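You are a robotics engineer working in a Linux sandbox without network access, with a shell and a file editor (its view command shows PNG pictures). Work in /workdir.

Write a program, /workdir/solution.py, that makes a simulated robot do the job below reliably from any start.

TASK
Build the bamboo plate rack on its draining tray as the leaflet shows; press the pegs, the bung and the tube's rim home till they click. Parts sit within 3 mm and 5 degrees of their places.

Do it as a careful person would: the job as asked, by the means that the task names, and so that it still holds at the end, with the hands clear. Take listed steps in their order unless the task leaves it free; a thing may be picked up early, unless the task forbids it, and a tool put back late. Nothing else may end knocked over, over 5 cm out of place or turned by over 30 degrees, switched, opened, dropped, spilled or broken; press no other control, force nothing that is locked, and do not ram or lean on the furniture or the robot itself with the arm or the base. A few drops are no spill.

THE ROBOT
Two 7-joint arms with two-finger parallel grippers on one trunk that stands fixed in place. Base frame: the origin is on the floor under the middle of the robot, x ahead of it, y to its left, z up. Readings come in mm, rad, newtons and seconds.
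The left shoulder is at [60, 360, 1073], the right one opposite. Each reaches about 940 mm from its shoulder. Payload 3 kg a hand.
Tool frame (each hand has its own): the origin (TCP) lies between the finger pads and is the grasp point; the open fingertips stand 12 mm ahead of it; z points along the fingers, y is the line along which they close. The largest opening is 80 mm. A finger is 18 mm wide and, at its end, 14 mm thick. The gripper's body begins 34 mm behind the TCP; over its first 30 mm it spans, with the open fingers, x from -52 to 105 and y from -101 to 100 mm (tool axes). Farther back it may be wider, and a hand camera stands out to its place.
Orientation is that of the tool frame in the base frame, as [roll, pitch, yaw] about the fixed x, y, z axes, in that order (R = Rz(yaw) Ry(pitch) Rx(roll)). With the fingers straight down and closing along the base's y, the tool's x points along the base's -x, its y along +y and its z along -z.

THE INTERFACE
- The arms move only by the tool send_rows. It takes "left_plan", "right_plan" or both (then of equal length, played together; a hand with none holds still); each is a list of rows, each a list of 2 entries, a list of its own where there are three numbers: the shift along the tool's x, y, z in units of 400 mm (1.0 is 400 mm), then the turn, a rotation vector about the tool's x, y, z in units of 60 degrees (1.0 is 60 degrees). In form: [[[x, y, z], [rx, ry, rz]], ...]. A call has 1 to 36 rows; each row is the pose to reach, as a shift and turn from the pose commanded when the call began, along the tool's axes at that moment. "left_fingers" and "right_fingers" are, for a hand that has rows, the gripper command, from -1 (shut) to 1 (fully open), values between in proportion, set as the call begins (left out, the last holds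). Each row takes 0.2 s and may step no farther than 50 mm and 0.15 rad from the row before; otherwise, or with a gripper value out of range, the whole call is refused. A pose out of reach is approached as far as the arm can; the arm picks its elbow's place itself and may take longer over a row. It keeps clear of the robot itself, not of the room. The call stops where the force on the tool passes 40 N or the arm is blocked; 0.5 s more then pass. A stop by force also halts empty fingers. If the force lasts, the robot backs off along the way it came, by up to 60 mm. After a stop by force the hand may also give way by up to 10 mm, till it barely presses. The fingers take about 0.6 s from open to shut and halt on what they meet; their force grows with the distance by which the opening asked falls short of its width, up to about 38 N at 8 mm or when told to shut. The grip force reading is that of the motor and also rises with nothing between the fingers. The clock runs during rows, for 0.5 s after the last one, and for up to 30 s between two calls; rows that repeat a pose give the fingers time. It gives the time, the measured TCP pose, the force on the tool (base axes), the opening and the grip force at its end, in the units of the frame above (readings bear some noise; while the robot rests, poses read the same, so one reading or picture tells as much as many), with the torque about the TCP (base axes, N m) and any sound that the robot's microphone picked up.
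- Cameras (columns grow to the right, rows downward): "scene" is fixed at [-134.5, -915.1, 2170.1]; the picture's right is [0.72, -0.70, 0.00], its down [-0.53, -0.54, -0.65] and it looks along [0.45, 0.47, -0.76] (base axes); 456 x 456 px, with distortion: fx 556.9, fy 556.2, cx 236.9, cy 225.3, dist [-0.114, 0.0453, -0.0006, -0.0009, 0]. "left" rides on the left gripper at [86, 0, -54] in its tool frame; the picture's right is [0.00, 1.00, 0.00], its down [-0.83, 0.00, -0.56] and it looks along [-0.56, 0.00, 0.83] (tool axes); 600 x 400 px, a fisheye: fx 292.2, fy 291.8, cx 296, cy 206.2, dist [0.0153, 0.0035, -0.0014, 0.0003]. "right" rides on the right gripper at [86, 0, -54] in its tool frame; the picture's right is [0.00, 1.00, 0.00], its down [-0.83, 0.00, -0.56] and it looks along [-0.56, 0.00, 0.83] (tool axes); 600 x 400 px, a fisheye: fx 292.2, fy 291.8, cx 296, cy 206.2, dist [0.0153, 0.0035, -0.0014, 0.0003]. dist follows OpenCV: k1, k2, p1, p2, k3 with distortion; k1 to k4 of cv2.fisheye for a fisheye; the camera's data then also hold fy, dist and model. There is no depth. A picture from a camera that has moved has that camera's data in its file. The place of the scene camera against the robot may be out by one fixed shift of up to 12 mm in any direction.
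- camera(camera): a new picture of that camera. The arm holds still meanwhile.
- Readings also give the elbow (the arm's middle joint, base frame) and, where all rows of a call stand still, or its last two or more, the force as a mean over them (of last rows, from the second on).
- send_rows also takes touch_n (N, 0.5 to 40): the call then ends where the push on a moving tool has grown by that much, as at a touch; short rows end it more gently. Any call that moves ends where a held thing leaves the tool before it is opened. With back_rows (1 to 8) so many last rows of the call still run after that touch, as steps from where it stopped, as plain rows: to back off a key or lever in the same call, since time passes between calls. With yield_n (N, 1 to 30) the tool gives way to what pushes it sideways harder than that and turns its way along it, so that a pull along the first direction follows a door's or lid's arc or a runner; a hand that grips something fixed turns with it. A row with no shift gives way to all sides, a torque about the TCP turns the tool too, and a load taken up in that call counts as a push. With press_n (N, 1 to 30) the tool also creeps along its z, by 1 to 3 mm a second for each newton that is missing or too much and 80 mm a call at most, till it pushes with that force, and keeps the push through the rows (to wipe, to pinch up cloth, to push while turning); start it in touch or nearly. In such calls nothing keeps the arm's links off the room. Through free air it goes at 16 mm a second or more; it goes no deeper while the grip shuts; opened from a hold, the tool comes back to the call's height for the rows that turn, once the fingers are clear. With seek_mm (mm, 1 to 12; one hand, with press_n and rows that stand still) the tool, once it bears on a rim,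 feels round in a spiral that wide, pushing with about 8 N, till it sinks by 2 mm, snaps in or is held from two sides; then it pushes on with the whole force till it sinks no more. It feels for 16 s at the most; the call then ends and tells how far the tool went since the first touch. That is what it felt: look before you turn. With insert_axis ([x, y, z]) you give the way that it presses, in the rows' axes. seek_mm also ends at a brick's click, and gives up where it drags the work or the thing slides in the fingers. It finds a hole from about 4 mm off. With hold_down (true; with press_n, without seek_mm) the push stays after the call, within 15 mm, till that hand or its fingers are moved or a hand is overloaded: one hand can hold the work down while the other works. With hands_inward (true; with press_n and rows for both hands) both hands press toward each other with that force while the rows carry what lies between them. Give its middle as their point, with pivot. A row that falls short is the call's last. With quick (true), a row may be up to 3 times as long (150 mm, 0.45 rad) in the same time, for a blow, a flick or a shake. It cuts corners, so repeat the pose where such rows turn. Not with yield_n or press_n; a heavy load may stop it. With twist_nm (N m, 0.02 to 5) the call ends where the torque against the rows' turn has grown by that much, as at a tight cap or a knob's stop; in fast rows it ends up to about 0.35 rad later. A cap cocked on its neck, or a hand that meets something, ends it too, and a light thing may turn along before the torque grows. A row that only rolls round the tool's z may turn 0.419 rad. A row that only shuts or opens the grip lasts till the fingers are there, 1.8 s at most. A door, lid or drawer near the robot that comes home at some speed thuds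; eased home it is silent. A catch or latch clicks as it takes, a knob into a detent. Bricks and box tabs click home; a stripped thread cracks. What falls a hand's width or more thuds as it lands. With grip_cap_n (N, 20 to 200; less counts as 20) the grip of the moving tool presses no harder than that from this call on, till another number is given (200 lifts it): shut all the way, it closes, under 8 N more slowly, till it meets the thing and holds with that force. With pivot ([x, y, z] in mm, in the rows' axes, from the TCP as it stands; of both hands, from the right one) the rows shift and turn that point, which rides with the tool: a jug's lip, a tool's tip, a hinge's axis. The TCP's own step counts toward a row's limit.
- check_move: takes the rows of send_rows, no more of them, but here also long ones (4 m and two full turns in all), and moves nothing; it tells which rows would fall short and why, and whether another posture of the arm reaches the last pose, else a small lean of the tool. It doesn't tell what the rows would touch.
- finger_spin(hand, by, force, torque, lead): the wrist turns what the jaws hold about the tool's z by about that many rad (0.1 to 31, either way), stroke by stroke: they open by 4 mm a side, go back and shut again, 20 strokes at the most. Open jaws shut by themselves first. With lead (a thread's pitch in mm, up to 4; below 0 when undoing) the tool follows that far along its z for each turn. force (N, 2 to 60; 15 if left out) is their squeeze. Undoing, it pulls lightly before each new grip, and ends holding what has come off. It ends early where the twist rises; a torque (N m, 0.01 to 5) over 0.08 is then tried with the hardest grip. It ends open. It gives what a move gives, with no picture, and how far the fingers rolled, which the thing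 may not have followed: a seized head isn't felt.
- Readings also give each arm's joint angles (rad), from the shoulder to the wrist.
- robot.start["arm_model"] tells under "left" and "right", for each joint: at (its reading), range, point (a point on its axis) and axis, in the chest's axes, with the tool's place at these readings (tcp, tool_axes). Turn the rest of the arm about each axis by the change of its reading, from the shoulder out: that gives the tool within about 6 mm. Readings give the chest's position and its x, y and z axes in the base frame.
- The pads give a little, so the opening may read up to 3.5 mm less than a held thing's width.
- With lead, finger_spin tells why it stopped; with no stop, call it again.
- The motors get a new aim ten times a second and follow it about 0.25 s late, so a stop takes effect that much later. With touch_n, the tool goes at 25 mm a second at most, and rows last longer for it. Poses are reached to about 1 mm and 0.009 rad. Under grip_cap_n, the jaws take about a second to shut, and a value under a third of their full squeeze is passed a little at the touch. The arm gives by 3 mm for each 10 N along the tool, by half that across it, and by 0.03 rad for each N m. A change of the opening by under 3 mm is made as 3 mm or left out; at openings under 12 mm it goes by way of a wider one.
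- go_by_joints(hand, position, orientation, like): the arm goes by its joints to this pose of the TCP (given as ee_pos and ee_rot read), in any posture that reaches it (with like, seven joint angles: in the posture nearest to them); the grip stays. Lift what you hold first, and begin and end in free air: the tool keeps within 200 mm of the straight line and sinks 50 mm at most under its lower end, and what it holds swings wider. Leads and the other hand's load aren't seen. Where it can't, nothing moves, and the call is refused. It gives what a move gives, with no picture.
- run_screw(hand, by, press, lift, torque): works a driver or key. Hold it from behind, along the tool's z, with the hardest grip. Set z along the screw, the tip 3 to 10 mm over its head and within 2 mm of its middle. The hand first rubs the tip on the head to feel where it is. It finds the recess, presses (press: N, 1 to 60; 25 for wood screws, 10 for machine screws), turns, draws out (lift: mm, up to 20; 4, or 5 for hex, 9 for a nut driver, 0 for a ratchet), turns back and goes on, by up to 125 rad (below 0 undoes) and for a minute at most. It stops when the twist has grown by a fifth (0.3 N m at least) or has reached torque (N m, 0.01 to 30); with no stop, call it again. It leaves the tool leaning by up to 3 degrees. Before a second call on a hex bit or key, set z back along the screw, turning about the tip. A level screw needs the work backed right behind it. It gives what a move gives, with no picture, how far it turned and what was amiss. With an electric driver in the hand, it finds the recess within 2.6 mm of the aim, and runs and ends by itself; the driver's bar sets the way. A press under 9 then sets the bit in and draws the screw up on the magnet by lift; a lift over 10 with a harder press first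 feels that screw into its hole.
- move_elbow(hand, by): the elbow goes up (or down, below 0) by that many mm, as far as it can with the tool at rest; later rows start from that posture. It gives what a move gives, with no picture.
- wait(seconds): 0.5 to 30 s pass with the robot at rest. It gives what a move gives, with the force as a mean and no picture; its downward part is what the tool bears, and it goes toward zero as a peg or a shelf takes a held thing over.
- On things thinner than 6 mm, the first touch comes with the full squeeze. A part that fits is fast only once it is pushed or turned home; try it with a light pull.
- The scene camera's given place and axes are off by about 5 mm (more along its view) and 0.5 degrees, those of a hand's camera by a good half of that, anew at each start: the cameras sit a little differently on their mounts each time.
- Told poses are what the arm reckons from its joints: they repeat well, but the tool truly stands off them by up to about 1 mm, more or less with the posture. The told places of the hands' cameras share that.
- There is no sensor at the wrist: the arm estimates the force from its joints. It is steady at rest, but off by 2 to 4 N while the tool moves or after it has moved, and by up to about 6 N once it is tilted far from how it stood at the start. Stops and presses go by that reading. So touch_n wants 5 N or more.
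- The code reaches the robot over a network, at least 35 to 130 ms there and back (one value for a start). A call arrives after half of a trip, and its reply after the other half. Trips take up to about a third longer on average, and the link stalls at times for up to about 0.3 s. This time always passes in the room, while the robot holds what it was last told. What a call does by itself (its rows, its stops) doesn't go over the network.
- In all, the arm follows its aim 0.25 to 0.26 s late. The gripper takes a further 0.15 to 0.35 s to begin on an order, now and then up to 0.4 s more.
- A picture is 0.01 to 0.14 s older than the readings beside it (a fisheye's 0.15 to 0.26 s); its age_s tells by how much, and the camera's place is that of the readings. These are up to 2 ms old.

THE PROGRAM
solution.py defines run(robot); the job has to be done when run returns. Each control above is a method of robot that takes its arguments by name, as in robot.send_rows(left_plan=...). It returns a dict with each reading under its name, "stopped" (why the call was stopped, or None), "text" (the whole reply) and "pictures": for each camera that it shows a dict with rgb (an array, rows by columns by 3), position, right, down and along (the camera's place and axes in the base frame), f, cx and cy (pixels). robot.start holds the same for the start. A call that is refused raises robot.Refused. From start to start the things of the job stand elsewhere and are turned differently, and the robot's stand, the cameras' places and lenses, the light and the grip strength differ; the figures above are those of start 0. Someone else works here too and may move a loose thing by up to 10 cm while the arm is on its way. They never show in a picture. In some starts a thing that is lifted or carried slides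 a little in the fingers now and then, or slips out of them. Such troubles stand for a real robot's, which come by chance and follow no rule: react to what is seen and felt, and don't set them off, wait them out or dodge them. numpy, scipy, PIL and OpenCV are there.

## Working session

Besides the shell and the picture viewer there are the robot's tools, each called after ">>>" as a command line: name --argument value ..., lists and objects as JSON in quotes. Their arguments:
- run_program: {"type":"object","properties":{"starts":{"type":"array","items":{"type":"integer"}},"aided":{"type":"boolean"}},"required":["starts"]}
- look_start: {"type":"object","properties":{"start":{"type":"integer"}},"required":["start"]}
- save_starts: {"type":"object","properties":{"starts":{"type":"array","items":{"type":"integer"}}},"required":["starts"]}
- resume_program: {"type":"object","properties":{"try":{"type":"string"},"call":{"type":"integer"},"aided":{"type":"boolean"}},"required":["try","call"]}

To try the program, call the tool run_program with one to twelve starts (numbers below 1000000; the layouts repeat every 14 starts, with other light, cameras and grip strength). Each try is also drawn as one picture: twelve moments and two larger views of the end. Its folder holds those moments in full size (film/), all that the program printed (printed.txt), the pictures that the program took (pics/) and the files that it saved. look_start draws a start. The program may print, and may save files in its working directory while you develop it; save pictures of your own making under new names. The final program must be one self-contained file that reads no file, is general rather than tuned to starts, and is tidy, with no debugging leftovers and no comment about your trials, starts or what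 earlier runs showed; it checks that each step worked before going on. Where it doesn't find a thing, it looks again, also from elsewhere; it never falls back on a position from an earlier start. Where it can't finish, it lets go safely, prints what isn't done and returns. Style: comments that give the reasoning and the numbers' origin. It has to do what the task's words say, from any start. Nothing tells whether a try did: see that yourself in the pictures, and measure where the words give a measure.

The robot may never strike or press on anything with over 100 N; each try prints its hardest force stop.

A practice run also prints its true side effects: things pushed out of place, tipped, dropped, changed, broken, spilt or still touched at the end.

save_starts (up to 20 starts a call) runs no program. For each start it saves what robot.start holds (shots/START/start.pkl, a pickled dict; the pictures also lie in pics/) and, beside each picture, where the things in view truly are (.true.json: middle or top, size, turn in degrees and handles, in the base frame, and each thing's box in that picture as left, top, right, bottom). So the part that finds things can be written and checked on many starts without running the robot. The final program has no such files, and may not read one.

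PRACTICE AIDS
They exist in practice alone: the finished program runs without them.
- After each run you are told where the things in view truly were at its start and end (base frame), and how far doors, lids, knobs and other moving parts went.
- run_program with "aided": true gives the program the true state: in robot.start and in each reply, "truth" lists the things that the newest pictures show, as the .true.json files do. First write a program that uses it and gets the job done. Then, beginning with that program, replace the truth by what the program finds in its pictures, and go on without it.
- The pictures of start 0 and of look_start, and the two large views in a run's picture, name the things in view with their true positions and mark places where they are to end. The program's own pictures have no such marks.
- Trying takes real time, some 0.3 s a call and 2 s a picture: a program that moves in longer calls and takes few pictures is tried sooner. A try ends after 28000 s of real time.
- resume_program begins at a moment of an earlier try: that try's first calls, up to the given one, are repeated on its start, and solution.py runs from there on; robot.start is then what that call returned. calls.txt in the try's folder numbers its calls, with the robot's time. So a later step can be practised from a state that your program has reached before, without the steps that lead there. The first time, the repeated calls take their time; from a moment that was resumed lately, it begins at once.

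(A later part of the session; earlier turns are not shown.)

```bash
cd /workdir && cat src/a_shapes.py
```

```text
import contextlib
import copy
import functools
import itertools
from collections import Counter, namedtuple

import cv2
import numpy as np
from scipy import ndimage
from scipy.spatial.transform import Rotation

# ----------------------------------------------------------------------------
# Poses: 4 x 4 matrices, in mm; angles in degrees unless a name says otherwise.
# ----------------------------------------------------------------------------

UP = np.array([0.0, 0.0, 1.0])


def pose_of(position=(0, 0, 0), yaw=0.0, pitch=0.0, roll=0.0):
    pose = np.eye(4)
    pose[:3, :3] = Rotation.from_euler("ZYX", [yaw, pitch, roll], degrees=True).as_matrix()
    pose[:3, 3] = position
    return pose


def inverse(pose):
    result = np.eye(4)
    result[:3, :3] = pose[:3, :3].T
    result[:3, 3] = -pose[:3, :3].T @ pose[:3, 3]
    return result


def apply(pose, points):
    return np.asarray(points, float) @ pose[:3, :3].T + pose[:3, 3]


def shifted(pose, by):
    result = pose.copy()
    result[..., :3, 3] += by
    return result


def raised(pose, by):
    return shifted(pose, by * UP)


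def from_twist(twist):
    """Pose from a shift (mm) and a rotation vector (rad)."""
    pose = np.eye(4)
    pose[:3, :3] = Rotation.from_rotvec(twist[3:]).as_matrix()
    pose[:3, 3] = twist[:3]
    return pose


def to_twist(pose):
    return np.r_[pose[:3, 3], Rotation.from_matrix(pose[:3, :3]).as_rotvec()]


def turned(pose, turn, about):
    """The pose after a turn (a pose at the origin) about a point."""
    return pose_of(about) @ turn @ pose_of(-np.asarray(about)) @ pose


def yaw_of(pose):
    return np.degrees(np.arctan2(pose[1, 0], pose[0, 0]))


def lean_of(pose):
    """Angle between a pose's z and the vertical."""
    return np.degrees(np.arccos(np.clip(pose[2, 2], -1, 1)))


def apply_all(poses, points):
    """The points at each of many poses."""
    return points @ np.swapaxes(poses[..., :3, :3], -1, -2) + poses[..., None, :3, 3]


def wrapped(angle, period=360.0):
    return (angle + period / 2) % period - period / 2


def unit(vectors):
    return vectors / np.maximum(np.linalg.norm(vectors, axis=-1, keepdims=True), 1e-12)


# ----------------------------------------------------------------------------
# Shapes. Each is a few boxes and upright cylinders, with its origin in the middle
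# of its underside. The sizes were measured in rectified hand-camera pictures.
# ----------------------------------------------------------------------------

# How surfaces look beside the table's green: log brightness, log R/G and log G/B.
# Taking them relative to the table removes exposure and colour cast.
TABLE, WHITE_TOP, WHITE, WOOD_TOP, WOOD, BROWN_TOP, BROWN, ORANGE, STEEL_TOP, STEEL, HOLE, UNKNOWN = range(12)
LOOKS = np.array([
    [0.0, 0.0, 0.0], [1.15, 0.19, -0.19], [0.8, 0.19, -0.19], [0.35, 0.45, 0.32], [-0.1, 0.47, 0.40],
    [0.15, 0.50, 0.15], [-0.35, 0.50, 0.20], [0.25, 0.85, 0.60], [0.6, 0.15, -0.22], [-0.4, 0.08, -0.1],
    [-1.0, 0.35, 0.10], [0.0, 0.0, 0.0]])
MATERIAL = np.array([TABLE, WHITE, WHITE, WOOD, WOOD, BROWN, BROWN, ORANGE, STEEL, STEEL, HOLE, UNKNOWN])

# half holds a box's half sizes, or a cylinder's radius, bore radius and half height.
Solid = namedtuple("Solid", "is_round centre half top side")


def box(xs, ys, zs, top=UNKNOWN, side=UNKNOWN):
    low, high = np.sort(np.array([xs, ys, zs], float), axis=1).T
    return Solid(False, (low + high) / 2, (high - low) / 2, top, side)


def cylinder(radius, zs, top, side, at=(0, 0), bore=0.0):
    centre = np.array([at[0], at[1], (zs[0] + zs[1]) / 2])
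    return Solid(True, centre, np.array([radius, bore, (zs[1] - zs[0]) / 2]), top, side)


def both(half):
    return -half, half


def spaced(length, step):
    """Evenly spaced offsets from the middle of a length, clear of its ends."""
    count = max(1, int(length / step))
    return (np.arange(count) + 0.5) * length / count - length / 2


class Shape:
    """Solids, with points along their edges to look for in pictures."""

    def __init__(self, solids, step=3.0):
        self.solids, self.step = solids, step
        points, tangents = [], []
        for solid in solids:
            if solid.is_round:
                radius, bore, height = solid.half
                for r, z in itertools.product((radius, bore) if bore else (radius,), both(height)):
                    angles = spaced(2 * np.pi, min(step / r, 0.4))
                    ring = np.c_[np.cos(angles), np.sin(angles), 0 * angles]
                    points.append(solid.centre + r * ring + z * UP)
                    tangents.append(np.cross(UP, ring))
                continue
            for axis, a, b in itertools.product(range(3), (-1, 1), (-1, 1)):
                along = np.eye(3)[axis]
                corner = np.insert([a, b], axis, 0) * solid.half
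                offsets = spaced(2 * solid.half[axis], step)
                points.append(solid.centre + corner + offsets[:, None] * along)
                tangents.append(np.tile(along, (len(offsets), 1)))
        self.points, self.tangents = np.vstack(points), np.vstack(tangents)
        self.low, self.high = self.points.min(axis=0), self.points.max(axis=0)
        self.middle = (self.low + self.high) / 2
        self.radius = np.linalg.norm(self.points - self.middle, axis=1).max()

    def edges_from(self, eye):
        """The fixed edges plus the outlines of the cylinders as seen from eye."""
        points, tangents = [self.points], [self.tangents]
        for solid in self.solids:
            toward, radius = (eye - solid.centre)[:2], solid.half[0]
            distance = np.linalg.norm(toward)
            if solid.is_round and solid.half[2] > 2 and distance > 1.2 * radius:
                heights = spaced(2 * solid.half[2], self.step)
                for sign in (-1, 1):
                    angle = np.arctan2(toward[1], toward[0]) + sign * np.arccos(radius / distance)
                    foot = solid.centre + radius * np.array([np.cos(angle), np.sin(angle), 0])
                    points.append(foot + heights[:, None] * UP)
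                    tangents.append(np.tile(UP, (len(heights), 1)))
        return np.vstack(points), np.vstack(tangents)


TABLE_Z = 740.0

# The tray's x runs toward the end with the socket; the socket lies on its +y side.
TRAY_HALF = (165.0, 95.0)
TRAY_FLOOR, TRAY_WALL = 3.5, 12.0
FOOT_XS, BRACKET_TOP = (-134.0, 58.0), 9.0
RAIL_X, RAIL_YS = -38.0, (38.0, -38.0)
SOCKET_AT, SOCKET_TOP = (122.0, 34.0), 22.5
BOSS_AT, BOSS_TOP = (122.0, -52.0), 11.0
FOOT_NOTCH_FLOOR, FOOT_HEIGHT = 16.0, 24.0
RAIL_NOTCH, RAIL_HEIGHT = 6.0, 22.0
HOLE_XS = (-72.0, -36.0, 0.0, 36.0, 72.0)
TENON, PEG_HEIGHT = 11.5, 79.5
BUNG_STEM, BUNG_HEIGHT = 8.0, 20.0
SIEVE_HEIGHT, TUBE_HEIGHT = 9.0, 105.0
RIM_SKIRT, RIM_HEIGHT = 9.0, 12.0
HOLDER_HEIGHT, PEG_IN_HOLDER = 15.0, 4.0  # the second is the height of a peg's lower end
HOLDER_HOLES = [(x, y) for x in (-88.0, -44.0, 0.0, 44.0, 88.0) for y in (-22.0, 22.0)]

# Where the leaflet puts the parts: pegs on their rail, the rim on the tube, all others on the tray.
SEATS = {"bung": [pose_of((*BOSS_AT, BOSS_TOP - BUNG_STEM))],
         "foot": [pose_of((x, 0, TRAY_FLOOR), 90) for x in FOOT_XS],
         "rail": [pose_of((RAIL_X, y, TRAY_FLOOR + FOOT_NOTCH_FLOOR - RAIL_NOTCH)) for y in RAIL_YS],
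         "peg": [pose_of((x, 0, RAIL_HEIGHT - TENON)) for x in HOLE_XS],
         "sieve": [pose_of((*SOCKET_AT, TRAY_FLOOR))],
         "tube": [pose_of((*SOCKET_AT, TRAY_FLOOR + SIEVE_HEIGHT))],
         "rim": [pose_of((0, 0, TUBE_HEIGHT - RIM_SKIRT))]}


def hole_at(at, radius, z):
    return cylinder(radius, (z, z + 0.02), HOLE, HOLE, at)


def tray_shape():
    (x, y), corner, wall = TRAY_HALF, 12.0, 3.0
    high = (0, TRAY_WALL)
    solids = [box(both(x - 4), both(y - 4), (0, TRAY_FLOOR), WHITE, WHITE),
              cylinder(31, (0, SOCKET_TOP), WHITE_TOP, WHITE, SOCKET_AT, bore=27.6),
              cylinder(10.7, (0, BOSS_TOP), WHITE_TOP, WHITE, BOSS_AT), hole_at(BOSS_AT, 6.15, BOSS_TOP)]
    for sign in (-1, 1):
        solids.append(box(both(x - corner), (sign * y, sign * (y - wall)), high, WHITE_TOP, WHITE))
        solids.append(box((sign * x, sign * (x - wall)), both(y - corner), high, WHITE_TOP, WHITE))
        for other in (-1, 1):
            solids.append(cylinder(corner, high, UNKNOWN, UNKNOWN, (sign * (x - corner), other * (y - corner))))
        for at in FOOT_XS:
            for xs, ys in (((-13.6, -10.8), (55, 78)), ((10.8, 13.6), (55, 78)), (both(13.6), (75.7, 78.7))):
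                solids.append(box(at + np.array(xs), sign * np.array(ys), (0, BRACKET_TOP), WHITE_TOP, WHITE))
    return Shape(solids, step=4.0)


def leaflet_shape():
    """A 450 mm wide card that leans back by 42 degrees, as steps that enclose it; its x points back."""
    return Shape([box((0.9 * z - 3, 200), both(228), (z, z + 20)) for z in range(0, 220, 20)], step=20.0)


SHAPES = {
    "tray": tray_shape(),
    "leaflet": leaflet_shape(),
    "foot": Shape([box(both(75), both(10), (0, FOOT_NOTCH_FLOOR), WOOD_TOP, WOOD)]
                  + [box(xs, both(10), (FOOT_NOTCH_FLOOR, FOOT_HEIGHT), WOOD_TOP, WOOD)
                     for xs in ((-75, -49.8), both(26.2), (49.8, 75))], step=2.5),
    "rail": Shape([box(both(113), both(11), (RAIL_NOTCH, RAIL_HEIGHT), WOOD_TOP, WOOD)]
                  + [box(xs, both(11), (0, RAIL_NOTCH), WOOD_TOP, WOOD)
                     for xs in ((-113, -107), both(85), (107, 113))]
                  + [hole_at((x, 0), 4.86, RAIL_HEIGHT) for x in HOLE_XS]),
    "peg": Shape([cylinder(4.5, (0, TENON), WOOD, WOOD), cylinder(6.5, (TENON, PEG_HEIGHT - 3), WOOD, WOOD),
                  cylinder(5.0, (PEG_HEIGHT - 3, PEG_HEIGHT - 1), WOOD_TOP, WOOD_TOP)], step=2.0),
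    "bung": Shape([cylinder(5.6, (0, BUNG_STEM), ORANGE, ORANGE),
                   cylinder(10.5, (BUNG_STEM, BUNG_HEIGHT), ORANGE, ORANGE)], step=1.5),
    "sieve": Shape([cylinder(27, (0, SIEVE_HEIGHT), STEEL_TOP, STEEL)], step=2.0),
    "tube": Shape([cylinder(27, (0, TUBE_HEIGHT), WOOD_TOP, WOOD, bore=23.5)], step=2.5),
    "rim": Shape([cylinder(29.8, (RIM_SKIRT, RIM_HEIGHT), WHITE_TOP, WHITE, bore=23),
                  cylinder(29.8, (0, RIM_SKIRT), WHITE, WHITE, bore=27.4),
                  box(both(23), both(1.6), (RIM_SKIRT, RIM_HEIGHT), WHITE_TOP, WHITE)], step=2.0),
    "holder": Shape([box(both(106), both(38), (0, HOLDER_HEIGHT), BROWN_TOP, BROWN)]
                    + [hole_at(at, 5.0, HOLDER_HEIGHT) for at in HOLDER_HOLES]),
}


BARS = ("foot", "rail")
# The parts look the same from both ends, or from all sides, so it is only this axis and its roll that matter.
AXES = {kind: np.eye(3)[0 if kind in BARS else 2] for kind in SHAPES}


class Thing:
    """A shape at a pose. One that is held, or sits in another thing, rides along with that parent."""

    def __init__(self, kind, pose, shape=None, parent=None):
        self.kind, self.shape, self.parent = kind, shape or SHAPES[kind], parent
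        self.pose = pose

    @property
    def base(self):
        return np.eye(4) if self.parent is None else self.parent.pose

    @property
    def pose(self):
        return self.base @ self.local

    @pose.setter
    def pose(self, pose):
        self.local = inverse(self.base) @ pose

    @property
    def middle(self):
        return apply(self.pose, self.shape.middle)

    @property
    def points(self):
        return apply(self.pose, self.shape.points)

    def attach(self, parent):
        pose, self.parent = self.pose, parent
        self.pose = pose

    def lineage(self):
        """The thing and the things that it rides on."""
        return [self] + (self.parent.lineage() if isinstance(self.parent, Thing) else [])


def rested(kind, pose, on=TABLE_Z):
    """The pose, raised or lowered till the part's lowest point is at this height."""
    return raised(pose, on - apply(pose, SHAPES[kind].points)[:, 2].min())


def solids_of(things):
    """All solids of these things as arrays, with the index of the thing they belong to."""
    rows = [(index, thing.pose, solid) for index, thing in enumerate(things) for solid in thing.shape.solids]
    return dict(owner=np.array([index for index, _, _ in rows]),
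                axes=np.array([pose[:3, :3] for _, pose, _ in rows]),
                centre=np.array([apply(pose, solid.centre) for _, pose, solid in rows]),
                **{name: np.array([getattr(solid, name) for _, _, solid in rows])
                   for name in ("is_round", "half", "top", "side")})


def slab(start, step, half):
    """Where rays enter and leave the space between -half and half."""
    step = np.where(np.abs(step) < 1e-9, 1e-9, step)
    first, second = (-half - start) / step, (half - start) / step
    return np.minimum(first, second), np.maximum(first, second)


def pipe(start, step, radius):
    """Where rays enter and leave an endless upright cylinder."""
    a = step[..., 0] ** 2 + step[..., 1] ** 2 + 1e-12
    b = (start[..., 0] * step[..., 0] + start[..., 1] * step[..., 1]) / a
    square = b * b - (start[..., 0] ** 2 + start[..., 1] ** 2 - radius ** 2) / a
    root = np.sqrt(np.maximum(square, 0))
    return np.where(square > 0, -b - root, np.inf), np.where(square > 0, root - b, -np.inf)


def cast(eye, rays, solids):
    """Distance and look of what each ray meets first; the table where it meets no solid."""
    distance, look = np.full(len(rays), np.inf), np.full(len(rays), TABLE)
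    for index, (axes, centre, half) in enumerate(zip(solids["axes"], solids["centre"], solids["half"])):
        offset, size = centre - eye, np.linalg.norm(half)
        near = np.flatnonzero(rays @ offset > np.sqrt(max(offset @ offset - size * size, 0)) - 1e-6
                              if offset @ offset > size * size else np.ones(len(rays), bool))
        if not len(near):
            continue
        start, step = -offset @ axes, rays[near] @ axes
        faces, leave = slab(start, step, half)
        if solids["is_round"][index]:
            wall, out = pipe(start, step, half[0])
            enter, leave = np.maximum(faces[:, 2], wall), np.minimum(leave[:, 2], out)
            if half[1] > 0:
                bore_in, bore_out = pipe(start, step, half[1])
                enter = np.where((bore_in < enter) & (enter < bore_out), bore_out, enter)
        else:
            enter, leave = faces.max(axis=1), leave.min(axis=1)
        hit = (enter < leave) & (enter > 0) & (enter < distance[near])
        on_top = enter == faces[:, np.abs(axes[2]).argmax()]
        distance[near[hit]] = enter[hit]
        look[near[hit]] = np.where(on_top[hit], solids["top"][index], solids["side"][index])
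    return distance, look


def distance_to(thing, points):
    """Signed distance of points from a thing's surface."""
    local = apply(inverse(thing.pose), points)
    nearest = np.full(local.shape[:-1], np.inf)
    for solid in thing.shape.solids:
        offset = np.abs(local - solid.centre)
        if solid.is_round:
            radius = np.hypot(offset[..., 0], offset[..., 1])
            across = radius - solid.half[0]
            if solid.half[1] > 0:
                across = np.maximum(across, solid.half[1] - radius)
            beyond = np.stack([across, offset[..., 2] - solid.half[2]], axis=-1)
        else:
            beyond = offset - solid.half
        distance = np.linalg.norm(np.maximum(beyond, 0), axis=-1) + np.minimum(beyond.max(axis=-1), 0)
        nearest = np.minimum(nearest, distance)
    return nearest


def clearance(points, radii, things, enough=30.0):
    """The least room between balls (..., n, 3) and things, counted up to enough."""
    room = np.full(points.shape[:-1], enough)
    radii = np.broadcast_to(radii, room.shape)
    for thing in things:
        local = apply(inverse(thing.pose), points)
        beyond = np.maximum(thing.shape.low - local, local - thing.shape.high).max(axis=-1)
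        near = beyond - radii < room.min(axis=-1, keepdims=True)
        if near.any():
            room[near] = np.minimum(room[near], distance_to(thing, points[near]) - radii[near])
    return room.min(axis=-1)
```

```bash
cd /workdir && cat src/b_vision.py; cat tmp/log.py; cat lg st v.py
```

```text
# ----------------------------------------------------------------------------
# Pictures, and fitting shapes to the edges in them.
# ----------------------------------------------------------------------------


def finger_shape(gap):
    """What the hand hides from its own camera, in the tool frame, a little oversize."""
    solids = [box(both(24), both(104), (-120, -32))]
    for sign in (-1, 1):
        inner = gap / 2
        solids.append(box(both(10.5), (sign * (inner - 0.5), sign * (inner + 15.5)), (-12, 13)))
        solids.append(box(both(11), (sign * (inner + 5), sign * (inner + 22)), (-22, -4)))
        solids.append(box(both(12), (sign * (inner + 3), sign * (inner + 29)), (-36, -16)))
    return Shape(solids, step=50.0)


class Mount:
    """A small error in where a hand camera is said to sit, in the camera's axes."""

    def __init__(self):
        self.base, self.local = np.eye(4), np.eye(4)


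class Picture:
    """A hand-camera picture, with the tool pose and finger gap it was taken at."""

    def __init__(self, data, tool, gap, mount):
        self.rgb = np.asarray(data["rgb"], np.float32)
        self.focal = np.array([data["f"], data["fy"]])
        self.centre = np.array([data["cx"], data["cy"]])
        self.lens = np.asarray(data["dist"], float)
        self.told = np.eye(4)
        self.told[:3, :3] = Rotation.from_matrix(np.array([data["right"], data["down"], data["along"]]).T).as_matrix()
        self.told[:3, 3] = data["position"]
        self.tool, self.mount = tool, mount
        self.sway = Mount()  # the arm's own error in this posture
        self.hand = Thing("hand", tool, finger_shape(gap))
        self.masks = None
        # The 4 keeps the logarithm quiet in the darkest pixels.
        red, green, blue = np.log(cv2.GaussianBlur(self.rgb, (0, 0), 0.7) + 4).transpose(2, 0, 1)
        self.looks = np.dstack([(red + green + blue) / 3, red - green, green - blue])

    @property
    def pose(self):
        return self.told @ self.mount.local @ self.sway.local

    @property
    def eye(self):
        return self.pose[:3, 3]

    def foreseen(self, tool):
        """The same camera with the tool at another pose, for working out what it would show."""
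        other = copy.copy(self)
        other.told, other.hand = tool @ inverse(self.tool) @ self.told, Thing("hand", tool, self.hand.shape)
        return other

    def spread(self, angle):
        k, square = self.lens, angle * angle
        return 1 + square * (k[0] + square * (k[1] + square * (k[2] + square * k[3])))

    def project(self, points):
        local = apply(inverse(self.pose), points)
        across = np.maximum(np.hypot(local[..., 0], local[..., 1]), 1e-9)
        angle = np.minimum(np.arctan2(across, local[..., 2]), 1.6)
        return local[..., :2] * (angle * self.spread(angle) / across)[..., None] * self.focal + self.centre

    def rays(self, pixels):
        flat = (pixels - self.centre) / self.focal
        bent = np.maximum(np.linalg.norm(flat, axis=-1), 1e-9)
        angle = bent
        for _ in range(5):
            angle = bent / self.spread(angle)
        local = np.concatenate([flat * (np.sin(angle) / bent)[..., None], np.cos(angle)[..., None]], axis=-1)
        return local @ self.pose[:3, :3].T

    def shows(self, pixels, margin=3):
        """Inside the frame and the lens's image circle, which ends 1.05 rad off the axis."""
        height, width = self.rgb.shape[:2]
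        return ((pixels[..., 0] > margin) & (pixels[..., 0] < width - 1 - margin)
                & (pixels[..., 1] > margin) & (pixels[..., 1] < height - 1 - margin)
                & (np.linalg.norm((pixels - self.centre) / self.focal, axis=-1) < 1.03))


def sample(image, pixels):
    """Image values at an array of pixels (rows by columns by 2)."""
    pixels = np.asarray(pixels, np.float32)
    return cv2.remap(image, pixels[..., 0], pixels[..., 1], cv2.INTER_LINEAR, borderMode=cv2.BORDER_REPLICATE)


# Shading changes brightness much more than hue, so brightness counts least in telling surfaces apart.
LOOK_WEIGHTS = np.array([0.3, 1.0, 0.6])


def in_line(eye, first, second):
    """Whether the balls round two things overlap as seen from eye."""
    offsets = [thing.middle - eye for thing in (first, second)]
    sizes = [thing.shape.radius / np.linalg.norm(offset) for thing, offset in zip((first, second), offsets)]
    between = np.arccos(np.clip(unit(offsets[0]) @ unit(offsets[1]), -1, 1))
    return max(sizes) >= 1 or between < np.arcsin(sizes).sum() + 0.02


def expected_edges(picture, thing, scene):
    """The thing's edge points that the picture should show, and the change of look across each."""
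    eye = picture.eye
    points, tangents = thing.shape.edges_from(apply(inverse(thing.pose), eye))
    world = apply(thing.pose, points)
    pixels = picture.project(world)
    along = picture.project(world + 0.1 * tangents @ thing.pose[:3, :3].T) - pixels
    length = np.linalg.norm(along, axis=1) / 0.1 * thing.shape.step  # pixels that a point stands for
    keep = picture.shows(pixels) & (length > 0.4)
    points, tangents, world, pixels, length = (a[keep] for a in (points, tangents, world, pixels, length))
    normals = unit(along[keep])[:, ::-1] * [1, -1]
    # An edge is usable where the same two surfaces lie 0.5 and 2.5 px to either side of it.
    offsets = np.array([0, -2.5, -0.5, 0.5, 2.5])
    rays = picture.rays(pixels[:, None] + offsets[:, None] * normals[:, None])
    others = [other for other in scene if other is not thing and in_line(eye, thing, other)]
    distance, look = cast(eye, rays.reshape(-1, 3), solids_of([thing, picture.hand] + others))
    distance, look = distance.reshape(-1, 5), look.reshape(-1, 5)
    depth = np.linalg.norm(world - eye, axis=1)
    material = MATERIAL[look]
    crease = material[:, 2] == material[:, 3]
    same = np.where(crease[:, None], look, material)
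    keep = ((distance[:, 0] > depth - 0.3) & (same[:, 1] == same[:, 2]) & (same[:, 3] == same[:, 4])
            & (same[:, 2] != same[:, 3]) & (look != UNKNOWN).all(axis=1))
    edges = dict(points=points, tangents=tangents, pixels=pixels, normals=normals,
                 change=LOOKS[look[:, 3]] - LOOKS[look[:, 2]], weight=np.minimum(length, 4.0) / 4.0,
                 on_green=(look[:, 2:4] == TABLE).any(axis=1))
    # Edges between like colours may vanish in side light, so they count less.
    edges["plain"] = ~crease & (np.linalg.norm(edges["change"] * LOOK_WEIGHTS, axis=1) > 0.2)
    edges["weight"] *= np.where(edges["plain"], 1.0, 0.3)
    return {name: values[keep] for name, values in edges.items()}


def find_edges(picture, edges, reach):
    """Search up to reach pixels across each expected edge; adds its offset and whether it was found."""
    pixels, normals = edges["pixels"], edges["normals"]
    if not len(pixels):
        return dict(edges, offset=np.zeros(0), found=np.zeros(0, bool))
    along = normals[:, ::-1] * [1, -1]

    def profile(image, offsets):
        line = pixels[:, None] + offsets[..., None] * normals[:, None]
        return sum(sample(image, line + shift * along[:, None]) for shift in (-1.3, 0, 1.3)) / 3

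    # The best match to the expected change, as a share of it, nearer places slightly preferred.
    offsets = np.arange(-reach - 2, reach + 2.01, 0.5)
    looks = profile(picture.looks, offsets)
    steps = (looks[:, 8:] + looks[:, 7:-1] - looks[:, 1:-7] - looks[:, :-8]) / 2
    matched = steps * (edges["change"] * LOOK_WEIGHTS)[:, None]
    expected = (edges["change"] ** 2 * LOOK_WEIGHTS)[:, None]
    rise = matched.sum(axis=2) / expected.sum(axis=2)
    hue = matched[..., 1:].sum(axis=2) / (expected[..., 1:].sum(axis=2) + 1e-9)
    # Where hue alone tells, shadows don't count; and no shadow on white can pass for the table's green.
    rise = np.where(edges["on_green"][:, None], np.minimum(2 * hue, (hue + rise) / 2), rise)
    rise = np.where(np.linalg.norm(edges["change"][:, None, 1:], axis=2) > 0.35, hue, rise)
    offsets = offsets[4:-4]
    peak = np.zeros(rise.shape, bool)
    peak[:, 1:-1] = (rise[:, 1:-1] >= rise[:, 2:]) & (rise[:, 1:-1] > rise[:, :-2])
    merit = np.where(peak & (rise > 0.28), np.minimum(rise, 1.0) * (1 - 0.5 * (offsets / reach) ** 2), 0)
    offset, found = offsets[merit.argmax(axis=1)], merit.max(axis=1) > 0
    # The lens blurs plain RGB values, so the edge lies where they are half way between its two sides.
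    window, rough = np.linspace(-2.2, 2.2, 9), offset
    for _ in range(3):
        colours = profile(picture.rgb, offset[:, None] + window)
        step = colours[:, -1] - colours[:, 0]
        share = np.einsum("nsk,nk->ns", colours - colours[:, :1], step) / (np.sum(step * step, axis=1)[:, None] + 1e-6)
        share = np.clip(share, 0, 1)
        offset = offset + 4.4 * (0.5 - (share[:, 1:] + share[:, :-1]).mean(axis=1) / 2)
    found &= (np.abs(offset - rough) < 1.8) & picture.shows(pixels + offset[:, None] * normals)
    return dict(edges, offset=offset, found=found)


class Unknown:
    """A pose to be fitted: how far (mm, degrees) it may stray along and about the axes of frame."""

    def __init__(self, owner, shifts, turns, frame):
        self.owner, self.start = owner, owner.local.copy()
        self.frame = inverse(owner.base) @ frame
        self.sigma = np.r_[np.broadcast_to(shifts, 3), np.radians(np.broadcast_to(turns, 3))]
        self.twist = np.zeros(6)

    def move(self, step):
        self.twist += step
        self.owner.local = self.frame @ from_twist(self.twist) @ inverse(self.frame) @ self.start

    def undo(self):
        self.move(-self.twist)

    def slopes(self, points, normals, base):
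        """How the points' heights along their normals change with each of the six motions."""
        frame = base @ self.frame
        origin = apply(frame, self.twist[:3])
        return np.c_[normals @ frame[:3, :3], np.cross(points - origin, normals) @ frame[:3, :3]]


def lying_flat(thing, shift=20.0, turn=10.0, height=0.01, lean=0.01):
    """A thing that rests on something level: free to slide and to turn about the vertical."""
    return Unknown(thing, (shift, shift, height), (lean, lean, turn), pose_of(thing.middle))


def pinched(thing, tool, swing=1.0):
    """A held thing: the fingers close up to 3 mm off their middle, and it turns most easily about the pads."""
    return Unknown(thing, 2.0, (0.7, swing, 0.7), tool)


def swaying(picture):
    """The camera truly stands off its told place by up to about 1 mm, with the arm's posture."""
    return Unknown(picture.sway, 0.5, 0.15, np.eye(4))


SHARED = 0.25  # neighbouring edge points share their errors, so four count as one


def edge_planes(picture, points, rays, tangents):
    """Normals of the planes through the eye and each edge, scaled so that a height over the plane comes out in pixels."""
    return unit(np.cross(rays, tangents)) * picture.focal[0] / np.linalg.norm(points - picture.eye, axis=1, keepdims=True)


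def fit(pictures, unknowns, scene, reaches=(10, 5, 3, 2.5)):
    """Move the unknown poses till the things' edges lie on those in the pictures (robust Gauss-Newton).

    The things of the scene that ride on an unknown are fitted with it; the others only hide or back them.
    """
    column = {unknown.owner: (slice(6 * i, 6 * i + 6), unknown) for i, unknown in enumerate(unknowns)}
    scene = list(scene) + [owner for owner in column if isinstance(owner, Thing) and owner not in scene]
    things = [thing for thing in scene if any(link in column for link in thing.lineage())]
    stiffness = np.concatenate([unknown.sigma ** -2.0 for unknown in unknowns])
    for reach in reaches:
        matches = []
        for picture, thing in itertools.product(pictures, things):
            edges = find_edges(picture, expected_edges(picture, thing, scene), reach)
            # In a wide search the faint edges would only find their neighbours.
            usable = edges["found"] & (edges["plain"] | (reach <= 4))
            edges = {name: values[usable] for name, values in edges.items()}
            seen = picture.rays(edges["pixels"] + edges["offset"][:, None] * edges["normals"])
            matches.append((picture, thing, edges, seen @ picture.pose[:3, :3]))
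        for scale in reach * np.array([0.6, 0.4, 0.3, 0.25]):
            matrix = np.diag(stiffness)
            vector = -stiffness * np.concatenate([unknown.twist for unknown in unknowns])
            for picture, thing, edges, seen in matches:
                # Each point has to lie in the plane through the eye and the edge that was seen.
                camera, pose = picture.pose, thing.pose
                points = apply(pose, edges["points"])
                normals = edge_planes(picture, points, seen @ camera[:3, :3].T, edges["tangents"] @ pose[:3, :3].T)
                misses = np.sum(normals * (points - camera[:3, 3]), axis=1)
                slopes = np.zeros((len(points), len(vector)))
                movers = [(link, 1, link.base) for link in thing.lineage()]
                movers += [(picture.mount, -1, picture.told), (picture.sway, -1, picture.told @ picture.mount.local)]
                for owner, sign, base in movers:
                    if owner in column:
                        columns, unknown = column[owner]
                        slopes[:, columns] = sign * unknown.slopes(points, normals, base)
                weights = SHARED * edges["weight"] / (1 + (misses / scale) ** 2) ** 2
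                matrix += slopes.T @ (slopes * weights[:, None])
                vector -= slopes.T @ (weights * misses)
            step = np.linalg.solve(matrix, vector)
            for columns, unknown in column.values():
                unknown.move(step[columns])


def agreement(pictures, thing, scene, within=1.3, plain_only=True):
    """The share of a thing's plain edges found where its pose puts them, and how many there should be."""
    hits = total = 0.0
    for picture in pictures:
        edges = find_edges(picture, expected_edges(picture, thing, scene), within + 1.5)
        weight = edges["weight"] * (edges["plain"] | (not plain_only))
        hits += np.sum(weight * (edges["found"] & (np.abs(edges["offset"]) < within)))
        total += np.sum(weight)
    return hits / max(total, 1e-6), total


def doubt(picture, unknown, scene, point):
    """How unsure (mm) a fit to this picture would leave the level place of a point that rides on an unknown."""
    owner, matrix = unknown.owner, np.diag(unknown.sigma ** -2.0)
    for thing in (thing for thing in scene if owner in thing.lineage()):
        edges = expected_edges(picture, thing, scene)
        points = apply(thing.pose, edges["points"])
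        normals = edge_planes(picture, points, points - picture.eye, edges["tangents"] @ thing.pose[:3, :3].T)
        slopes = unknown.slopes(points, normals, owner.base)
        matrix += slopes.T @ (slopes * (SHARED * edges["weight"] * edges["plain"])[:, None])
    level = unknown.slopes(np.array([point, point]), np.eye(3)[:2], owner.base)
    return np.sqrt(np.trace(level @ np.linalg.solve(matrix, level.T)))


# A start for a fit: the thing's pose, what makes its unknowns, the reaches, and how much better it must turn out.
Guess = namedtuple("Guess", "pose unknowns reaches handicap")


def best_fit(pictures, thing, scene, guesses, enough=np.inf, **judging):
    """Fit a thing from each guess and keep the pose with most edges found less missed; returns the share found."""
    fits = []
    for guess in guesses:
        thing.pose = guess.pose
        unknowns = guess.unknowns()
        fit(pictures, unknowns, scene, guess.reaches)
        fits.append((*agreement(pictures, thing, scene, **judging), guess.handicap, thing.pose))
        for unknown in unknowns:
            unknown.undo()
        if fits[-1][0] > enough:
            break
    most = max(total for _, total, _, _ in fits) + 1e-6
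    share, total, _, thing.pose = max(fits, key=lambda entry: (entry[0] - 0.4) * entry[1] / most - entry[2])
    note("   fits", thing.kind, [entry[:2] for entry in fits])
    return share if total > 4 else 0.0


# ---- development logging (not part of the final program) ----
import pickle, traceback
np.set_printoptions(precision=2, suppress=True, linewidth=200, legacy='1.25')
_log = open("log.txt", "w"); _shots = []; _job = []
def _fmt(w):
    if isinstance(w, (tuple, list)): return "(" + " ".join(_fmt(x) for x in w) + ")"
    if isinstance(w, (float, np.floating)): return "%.2f" % w
    if isinstance(w, Thing): return w.kind
    if isinstance(w, Picture): return "pic%d" % w.number
    return str(w)
def _state():
    job = _job[0]
    return [(t.kind, t.pose, job.scene.index(t.parent) if t.parent in job.scene else (t.parent.side if isinstance(t.parent, Arm) else None)) for t in job.scene]
def note(*words):
    print(" ".join(_fmt(w) for w in words), file=_log, flush=True)
    for w in words:
        if isinstance(w, Picture):
            _shots.append(dict(what=words[0], kind=_fmt(words[1]), number=w.number, tool=w.tool, gap=w.gap_, mount=w.mount.local.copy(), sway=w.sway.local.copy(), scene=_state(),
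                               mounts={a.side: a.mount.local.copy() for a in _job[0].arms}, table=_job[0].table, working=getattr(_job[0].working, 'side', None),
                               columns={_job[0].scene.index(t): c for t, c in _job[0].columns.items() if t in _job[0].scene}))
_call, _count = Link.call, [0]
def _logged(self, name, **a):
    try: r = _call(self, name, **a)
    except Exception as e:
        print("   REFUSED", name, e, file=_log, flush=True); raise
    _count[0] += 1
    if name != "camera":
        side = a.get("hand") or ("left" if "left_plan" in a else "right")
        extra = {k: v for k, v in a.items() if "plan" not in k and k not in ("insert_axis", "position", "orientation", "like")}
        keys = ("mean force", "allow a turn", "time", "_ee_", "_ft_", "_finger_gap", "_grasp_force", "_joint", "_elbow", "chest")
        text = " | ".join(l for l in r["text"].splitlines() if not any(k in l.split(":")[0] for k in keys))
        text = text.replace("the force on the tool changed by as much as was asked; the commanded pose now lies on the row's line, as far along as the tool got", "TOUCH")
        text = text.replace("it sank and bears again, or is held from two sides; the commanded pose is now the measured one", "SANK").replace("tool went since the first touch", "went")
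        extra = {k.replace(side + "_", ""): (round(v, 2) if isinstance(v, float) else v) for k, v in extra.items()}
        print("   #%d t%.1f %s %s n%d %s p%s F%s q3=%.2f gap%.1f %s" % (_count[0], r["time"], name[:4], side[0], len(a.get(side + "_plan", [])), extra or "",
              np.round(r[side + "_ee_pos"], 1), np.round(r[side + "_ft_force"], 1), r[side + "_joint angles"][2], r[side + "_finger_gap"], text), file=_log, flush=True)
    return r
Link.call = _logged
_picture = Arm.picture
def _numbered(self):
    p = _picture(self); p.number = _count[0]; p.gap_ = self.gap; return p
Arm.picture = _numbered
_init = Job.__init__
def _keep(self, robot):
    _init(self, robot); _job.append(self)
Job.__init__ = _keep
_run = run
def run(robot):
    try: _run(robot)
    except Exception:
        traceback.print_exc(file=_log); print("CRASH", traceback.format_exc()[-300:])
    finally:
        _log.flush(); pickle.dump(_shots, open("shots.pkl", "wb"))
#!/bin/sh
# compact log of a run
grep -v '^   #.*gap[0-9.]* $' /workdir/runs/$1*/log.txt | sed 's/^[^:]*log.txt://; s/stopped in row/row/; s/ ([a-z]* hand)//; s/  */ /g; s/\[ /[/g' | cut -c1-${2:-210}
#!/usr/bin/env python3
"""one line per run: taps per part, troubles"""
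import sys,glob,re
for a in sys.argv[1:]:
  for f in sorted(glob.glob(f'/workdir/runs/{a}*/log.txt')):
    out=[];cur=None
    for l in open(f):
        w=l.split()
        if not w: continue
        if w[0]=='plan': cur=[w[1][:2]+w[2][0].upper()+('' if l.strip().endswith('True') else '>rest')]; out.append(cur)
        elif cur is None: 
            if w[0] in('TROUBLE','pull'): out.append([l.strip()[:60]])
        elif w[0]=='tap': cur.append('%.1f'%float(w[2]))
        elif w[0]=='pressed' and w[4]!='0': cur.append('!%s'%w[2])
        elif w[0]=='pressed' and w[1] in('sieve','foot','rail'): cur.append('poke'+w[3])
        elif w[0]=='sought': cur.append('~'+w[2])
        elif w[0]=='DROP': cur.append('DROP')
        elif w[0]=='poked': cur.append('poke'+w[1])
        elif w[0]=='down': cur.append('down'+w[2])
        elif w[0]=='placed': cur.append('(%.1f %s)'%(float(w[2]),w[-2]))
        elif w[0]=='held' and abs(float(re.sub(r'[\[\](]',' ',l).split()[5]))>3.5: cur.append('SLID'+re.sub(r'[\[\](]',' ',l).split()[5])
        elif w[0]=='TROUBLE': cur.append('<'+' '.join(w[1:])+'>')
        elif w[0]=='found': cur.append('{'+re.sub(r'\s+',' ',('' if 'False' not in l else 'LOST ')+l[l.index('['):].strip())+'}')
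        elif w[0]=='pull': cur.append('PULL')
        elif w[0]=="drag": cur.append("DRAG"+re.sub(r"\s+"," ",l[4:].strip()))
        elif w[0]=='Traceback': cur.append('CRASH')
    print(f.split('/')[-2],re.sub(r'( \| pe[LR] 1[12]\.\d [4-7]\.\d !15)+',lambda m:' | pe*%d'%m.group(0).count('pe'),' | '.join(' '.join(c) for c in out).replace(' slipped out of the fingers',' slip').replace('the ','')))
from dev import *
a=sys.argv[1:]; ns=[int(x) for x in a[1:]]
view(a[0],ns,scale=1.5 if len(ns)<=4 else 1.0,cols=2 if len(ns)<=4 else 3)
```

```bash
cd /workdir && ./lg 036_start54 200 | grep -n -v 'view\|fits' | sed -n 1,140p | cut -c1-200
```

```text
1:search tray (0.87 0.67)
2:search tube (0.93 0.23 0.06 0.26 0.07 0.12)
3:search holder (0.95 0.00 0.06 0.06 0.09 0.05)
4:search rail (0.89 0.81 0.34 0.33 0.04 0.00)
5:search rail (0.81 0.34 0.33 0.04 0.00 0.03)
6:search foot (0.91 0.94 0.00 0.17 0.09 0.15)
7:search foot (0.91 0.00 0.17 0.09 0.15 0.12)
8:search bung (0.95 0.00 0.00 0.00 0.00)
9:search rim (0.94 0.00)
10:search sieve (1.00 0.00)
11:surveyed all pic29
12:pull left [-30.91 8.28 0. ] [-90. -93.5 17. ]
14:refit tray True ([-0.31 -1.74 -0. ] [-0. -0. -0.19]) pic33
15:gripped 2.80 ([-0.27 0.05 0.1 ] [-0.09 -0.29 -0.1 ])
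17:refit tray True ([-0.05 -1.85 -0. ] [-0. -0. -0.02]) pic40
18:plan bung left 0.18 [-195. 34. -0.] [-188.28 34. 0. ] [0. 0. 24.48] [845.54 27.74 753.01] [0. -0. 1.] True
20:refit bung True ([-1.86 -1.68 0. ] [0. -0. 0.]) pic44
21:gripped 19.40 ([0.31 0.22 0.18] [-0.26 -0.08 0.25])
31:refit tray True ([0.08 -0.41 -0. ] [-0. 0. 0.27]) pic50
33:held bung 0.85 ([-1.2 -1.24 -0.67] [-0.01 0.11 0. ]) pic50
34:sight bung ([-0.28 -0.2 -0.01] [0.02 0.01 -0. ]) ([0.02 0.06 -0. ] [0. 0. 0.01]) (0.86 25.89) (0.93 122.00) pic50
35:sight bung ([0.44 0.1 -0.02] [0. 0.06 0. ]) ([-0.03 0.25 -0. ] [0. 0. 0.]) (0.83 27.06) (1.00 79.00) pic53
36: #55 t145.3 send l n14 {'touch_n': 7} p[847.3 29. 770.1] F[-1.5 -0.9 2.5] q3=0.16 gap20.4 row 14: TOUCH
37:tap bung 2.57 [0. 0.] [0.48 -0.35]
38: #56 t148.1 send l n13 {'touch_n': 15} p[847.5 28.8 770.1] F[-1.7 0.2 2.5] q3=0.16 gap20.4 row 11: TOUCH
39:pressed bung 15 2.57 0
40: #57 t151.8 send l n17 {'touch_n': 24} p[848.6 28.1 768.8] F[-2.7 0.2 2.6] q3=0.17 gap20.4 heard: snap | row 16: TOUCH
41:pressed bung 24 1.27 1
42:plan foot left 0.38 [-15.67 -0. -0. ] [-98. -0. -6.] [0. 0. 20.] [599.55 115.27 755.5 ] [0. 0. 1.] True
44:refit foot True ([-0.07 -1.33 -0. ] [-0. 0. -0.02]) pic62
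45:gripped 19.20 ([-0.34 0.32 0.1 ] [0.09 -0.11 -0.01])
49:refit tray True ([0.58 0.1 0. ] [-0. -0. -0.21]) pic67
51:held foot 0.90 ([1.88 -0.19 -3.44] [-0.04 -0.42 0.29]) pic67
52:sight foot ([0.1 -0.01 -0.6 ] [-0.05 0.16 0.03]) ([-0.03 0.03 0. ] [0. -0. 0.01]) (0.90 77.76) (0.71 148.10) pic67
53: #70 t183.6 send l n12 {'touch_n': 7} p[603.9 116.8 767.8] F[-2.8 1. 1. ] q3=0.30 gap19.2 row 12: TOUCH
54:tap foot -0.52 [0. 0.] [0.8 -0.22]
56:refit tray True ([-0.05 -0.23 -0. ] [-0. -0. -0.14]) pic73
57:placed foot 0.41 ([-0.12 -0.09 -0.2 ] [0.14 0.06 -0.07]) 0.67 pic73
58: #76 t196.8 send l n8 {'touch_n': 8} p[609.7 176.8 780.6] F[-2.7 0.3 1.5] q3=0.28 gap0.0 row 5: TOUCH
59:pressed foot 8 1.10 0
60: #80 t208.0 send l n7 {'touch_n': 8} p[590.9 54.4 780.5] F[-1.4 0.6 2.4] q3=0.32 gap0.0 row 5: TOUCH
61:pressed foot 8 1.00 0
62:plan foot left 0.25 [-15.13 0. -0. ] [-98.33 -0. 0. ] [-62. 0. 20.] [790.23 88.09 755.5 ] [0. 0. 1.] True
64:refit foot True ([0.23 -1.61 -0. ] [-0. 0. 0.06]) pic84
65:gripped 19.20 ([0.27 0.21 0.3 ] [-0.21 0.17 -0.14])
69:refit tray True ([1. -1.4 -0. ] [0. -0. 0.22]) pic89
71:held foot 0.75 ([1.54 0.22 -0.35] [-0.03 0.1 0.09]) pic89
72:sight foot ([0.54 0.07 -0.28] [-0.04 -0.07 0.1 ]) ([-0.02 0.05 -0. ] [-0. 0. 0.01]) (0.74 31.06) (0.84 149.13) pic89
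73: #92 t233.6 send l n12 {'touch_n': 7} p[800.8 150.5 764.3] F[0.6 2.5 0.8] q3=0.28 gap19.2 row 12: TOUCH
74:tap foot 1.74 [0. 0.] [0.58 -0.19]
76:refit tray True ([-0.62 -0.33 -0. ] [-0. -0. -0.]) pic95
77:placed foot 0.82 ([-0.16 0.37 -0.03] [0.18 0.11 0.31]) 0.76 pic95
78: #98 t246.0 send l n8 {'touch_n': 8} p[799.7 147.4 781.4] F[-2.4 0.5 0.4] q3=0.30 gap0.0 row 5: TOUCH
79:pressed foot 8 1.90 0
80: #101 t256.8 send l n20 {'touch_n': 8} p[785.5 26.7 789.1] F[-1. 1.6 2.2] q3=0.24 gap0.0 row 20: TOUCH
81:pressed foot 8 7.24 0
82:TROUBLE the foot does not sit right
88:refit tray True ([0.44 1.31 0. ] [-0. -0. -0.06]) pic111
89: trace foot 0.99 [792.21 86.58 759.02] [-0.13 -0.99 0.05]
92:found foot ((foot True)) [791.37 87.64 755.5 ] [0. 0. 1.] pic111
93: #113 t282.9 send l n20 {'touch_n': 8} p[787.7 25.8 789.2] F[0.9 -0.4 1.9] q3=0.30 gap0.0 row 20: TOUCH
94:pressed foot 8 7.34 0
95:plan foot left 0.24 [-97.86 -0. 0. ] [-98.17 -0. 0. ] [-62. 0. 20.] [790.98 87.53 755.5 ] [0. 0. 1.] True
97:refit foot True ([0.46 -0.03 -0. ] [0. 0. 0.43]) pic117
98:gripped 19.50 ([0.49 -0.35 0.4 ] [-0.09 -0.28 -0.11])
102:refit tray True ([-1.75 -1.23 -0. ] [-0. 0. 0.27]) pic122
104:held foot 0.81 ([1.55 -0.56 1.92] [-0.03 -0.92 0.06]) pic122
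105:sight foot ([0.37 -0.02 0.02] [-0.02 -0.06 0.08]) ([0.05 0.02 -0. ] [-0. 0. 0.]) (0.81 27.51) (0.86 151.05) pic122
106: #125 t306.8 send l n12 {'touch_n': 7} p[798.8 149.9 763. ] F[-0.4 1.4 0.3] q3=0.22 gap19.5 row 12: TOUCH
107:tap foot -0.68 [0. 0.] [0.2 -0.42]
109:refit tray True ([0.38 0.45 0. ] [-0. 0. -0.14]) pic128
110:placed foot 0.61 ([0.08 0.56 -0.02] [0.06 0.12 0.01]) 0.74 pic128
111: #131 t319.6 send l n8 {'touch_n': 8} p[798.4 148.4 781.5] F[-0.5 1.7 3.5] q3=0.24 gap0.0 row 6: TOUCH
112:pressed foot 8 2.00 0
113: #134 t330.4 send l n20 {'touch_n': 8} p[784.4 27.3 788.5] F[1.9 0. 1.5] q3=0.19 gap0.0 row 20: TOUCH
114:pressed foot 8 6.64 0
115:TROUBLE the foot does not sit right
121:refit tray True ([0.29 0.62 0. ] [-0. -0. 0.05]) pic144
122: trace foot 0.99 [790.47 85.59 756.16] [0.13 0.99 -0.01]
125:found foot ((foot True)) [790.16 87.55 755.5 ] [0. 0. 1.] pic144
126: #146 t356.8 send l n20 {'touch_n': 8} p[785.3 26.4 788.7] F[0.4 -0.4 2.9] q3=0.24 gap0.0 row 20: TOUCH
127:pressed foot 8 6.84 0
128:plan foot left 0.24 [-97.95 -0. 0. ] [-97.96 -0. 0. ] [-62. 0. 20.] [789.62 87.71 755.5 ] [0. 0. 1.] True
130:refit foot True ([0.57 -0.41 -0. ] [0. 0. 0.03]) pic150
131:gripped 19.50 ([-0.24 0.12 0.1 ] [-0.02 0. -0.08])
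135:refit tray True ([-0.47 -0.81 -0. ] [-0. 0. 0.01]) pic155
137:held foot 0.78 ([1.26 -0.57 0.98] [-0.07 -0.73 0.1 ]) pic155
138:sight foot ([0.43 -0.01 0.05] [-0.07 -0.06 0.07]) ([0.14 0.03 -0. ] [-0. -0. 0.01]) (0.80 27.85) (0.81 152.97) pic155
139: #158 t381.7 send l n12 {'touch_n': 7} p[799.1 148.8 763.6] F[-3.3 3.2 1.1] q3=0.17 gap19.5 row 12: TOUCH
140:tap foot 0.07 [0. 0.] [0.31 -0.7 ]
142:refit tray True ([0.09 0.02 -0. ] [-0. -0. 0.04]) pic161
143:placed foot 0.56 ([-0.22 -0.01 -0.2 ] [-0.13 -0.18 0.04]) 0.77 pic161
144: #164 t394.4 send l n8 {'touch_n': 8} p[798.6 148.8 781.4] F[-1.4 0. 1.7] q3=0.20 gap0.0 row 6: TOUCH
145:pressed foot 8 1.90 0
146: #168 t406.3 send l n8 {'touch_n': 8} p[783.8 27.9 788.8] F[0.8 -0.4 -0.7] q3=0.15 gap0.0 row 2: TOUCH
147:pressed foot 8 6.94 0
148:TROUBLE the foot does not sit right
154:refit tray True ([0.48 0.77 0. ] [-0. -0. -0.08]) pic178
155: trace foot 0.98 [789.69 85.77 758.03] [0.14 0.99 -0.01]
158:found foot ((foot True)) [789.73 87.69 755.5 ] [0. 0. 1.] pic178
159: #180 t432.5 send l n20 {'touch_n': 8} p[785.5 26.2 788.7] F[0. 3.3 0.3] q3=0.20 gap0.0 row 20: TOUCH
160:pressed foot 8 6.84 0
161:plan foot left 0.24 [-97.93 -0. 0. ] [-97.97 -0. 0. ] [-62. 0. 20.] [789.7 87.46 755.5 ] [0. 0. 1.] True
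163:refit foot True ([0.26 0.53 -0. ] [-0. 0. 0.01]) pic184
164:gripped 19.40 ([0.27 0.22 0.2 ] [0.09 -0.22 0.27])
168:refit tray True ([-0.17 -0.95 -0. ] [-0. 0. 0.03]) pic189
170:held foot 0.77 ([1.29 -0.26 1.13] [0.01 -0.82 -0.07]) pic189
171:sight foot ([0.42 -0.07 -0.1 ] [0.02 -0.13 -0.05]) ([0.01 0.07 -0. ] [-0. -0. 0.01]) (0.77 30.76) (0.80 151.32) pic189
172:tap foot -0.05 [0. 0.] [0.06 -0.77]
174:refit tray True ([-0.31 0.36 -0. ] [-0. 0. 0.]) pic195
175:placed foot 0.49 ([-0.05 0.09 -0.26] [-0.17 -0.13 0.17]) 0.76 pic195
176: #198 t470.2 send l n8 {'touch_n': 8} p[798.7 148.8 781.4] F[-1. 2.6 0.2] q3=0.17 gap0.0 row 6: TOUCH
177:pressed foot 8 1.90 0
178: #201 t481.2 send l n20 {'touch_n': 8} p[784.7 27.3 788.6] F[-0.1 1.9 0.5] q3=0.13 gap0.0 row 20: TOUCH
179:pressed foot 8 6.74 0
180:TROUBLE the foot does not sit right
186:refit tray True ([0.47 1. 0. ] [-0. -0. -0.05]) pic211
187: trace foot 0.99 [790.67 87.27 759.07] [0.14 0.99 -0.01]
190:found foot ((foot True)) [789.85 87.74 755.5 ] [0. 0. 1.] pic211
191: #213 t507.5 send l n20 {'touch_n': 8} p[785.7 26. 788.7] F[-0.1 -1.1 2.9] q3=0.18 gap0.0 row 20: TOUCH
192:pressed foot 8 6.84 0
193:plan foot left 0.24 [-97.83 -0.01 0. ] [-98. -0.01 0. ] [-62. 0. 20.] [789.75 87.7 755.5 ] [0. 0. 1.] True
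195:refit foot True ([0.31 0.09 -0. ] [-0. 0. -0.17]) pic217
196:gripped 19.20 ([-0.17 -0.3 -0. ] [-0.09 -0.17 -0.16])
200:refit tray True ([-0.49 -1.42 -0. ] [0. 0. 0.08]) pic222
202:held foot 0.77 ([1.66 -0.67 1.77] [-0.06 -1.17 0.06]) pic222
203:sight foot ([0.48 -0.03 -0.07] [-0.05 -0.15 0.05]) ([0.01 0.08 -0. ] [-0. -0. 0.]) (0.77 29.15) (0.83 151.85) pic222
204:tap foot -0.52 [0. 0.] [0.27 -1.03]
206:refit tray True ([0.5 0.34 -0. ] [-0. 0. -0.08]) pic228
207:placed foot 0.74 ([0.19 0.46 -0.09] [0.02 0.2 -0.16]) 0.77 pic228
208: #231 t545.0 send l n8 {'touch_n': 8} p[799.2 147. 781.3] F[-0.6 -0.4 1.6] q3=0.15 gap0.0 row 6: TOUCH
209:pressed foot 8 1.81 0
210: #234 t556.1 send l n20 {'touch_n': 8} p[784.6 27.7 788.5] F[1. -0.3 2.1] q3=0.11 gap0.0 row 20: TOUCH
211:pressed foot 8 6.64 0
212:TROUBLE the foot does not sit right
218:refit tray True ([0.03 1.19 0. ] [-0. -0. -0.06]) pic244
219: trace foot 0.99 [790.49 86.76 758. ] [0.15 0.99 -0.05]
222:found foot ((foot True)) [789.92 87.4 755.5 ] [0. 0. 1.] pic244
223: #246 t582.7 send l n20 {'touch_n': 8} p[786.1 26.5 788.6] F[-1.4 1.3 1.1] q3=0.14 gap0.0 row 20: TOUCH
224:pressed foot 8 6.74 0
```

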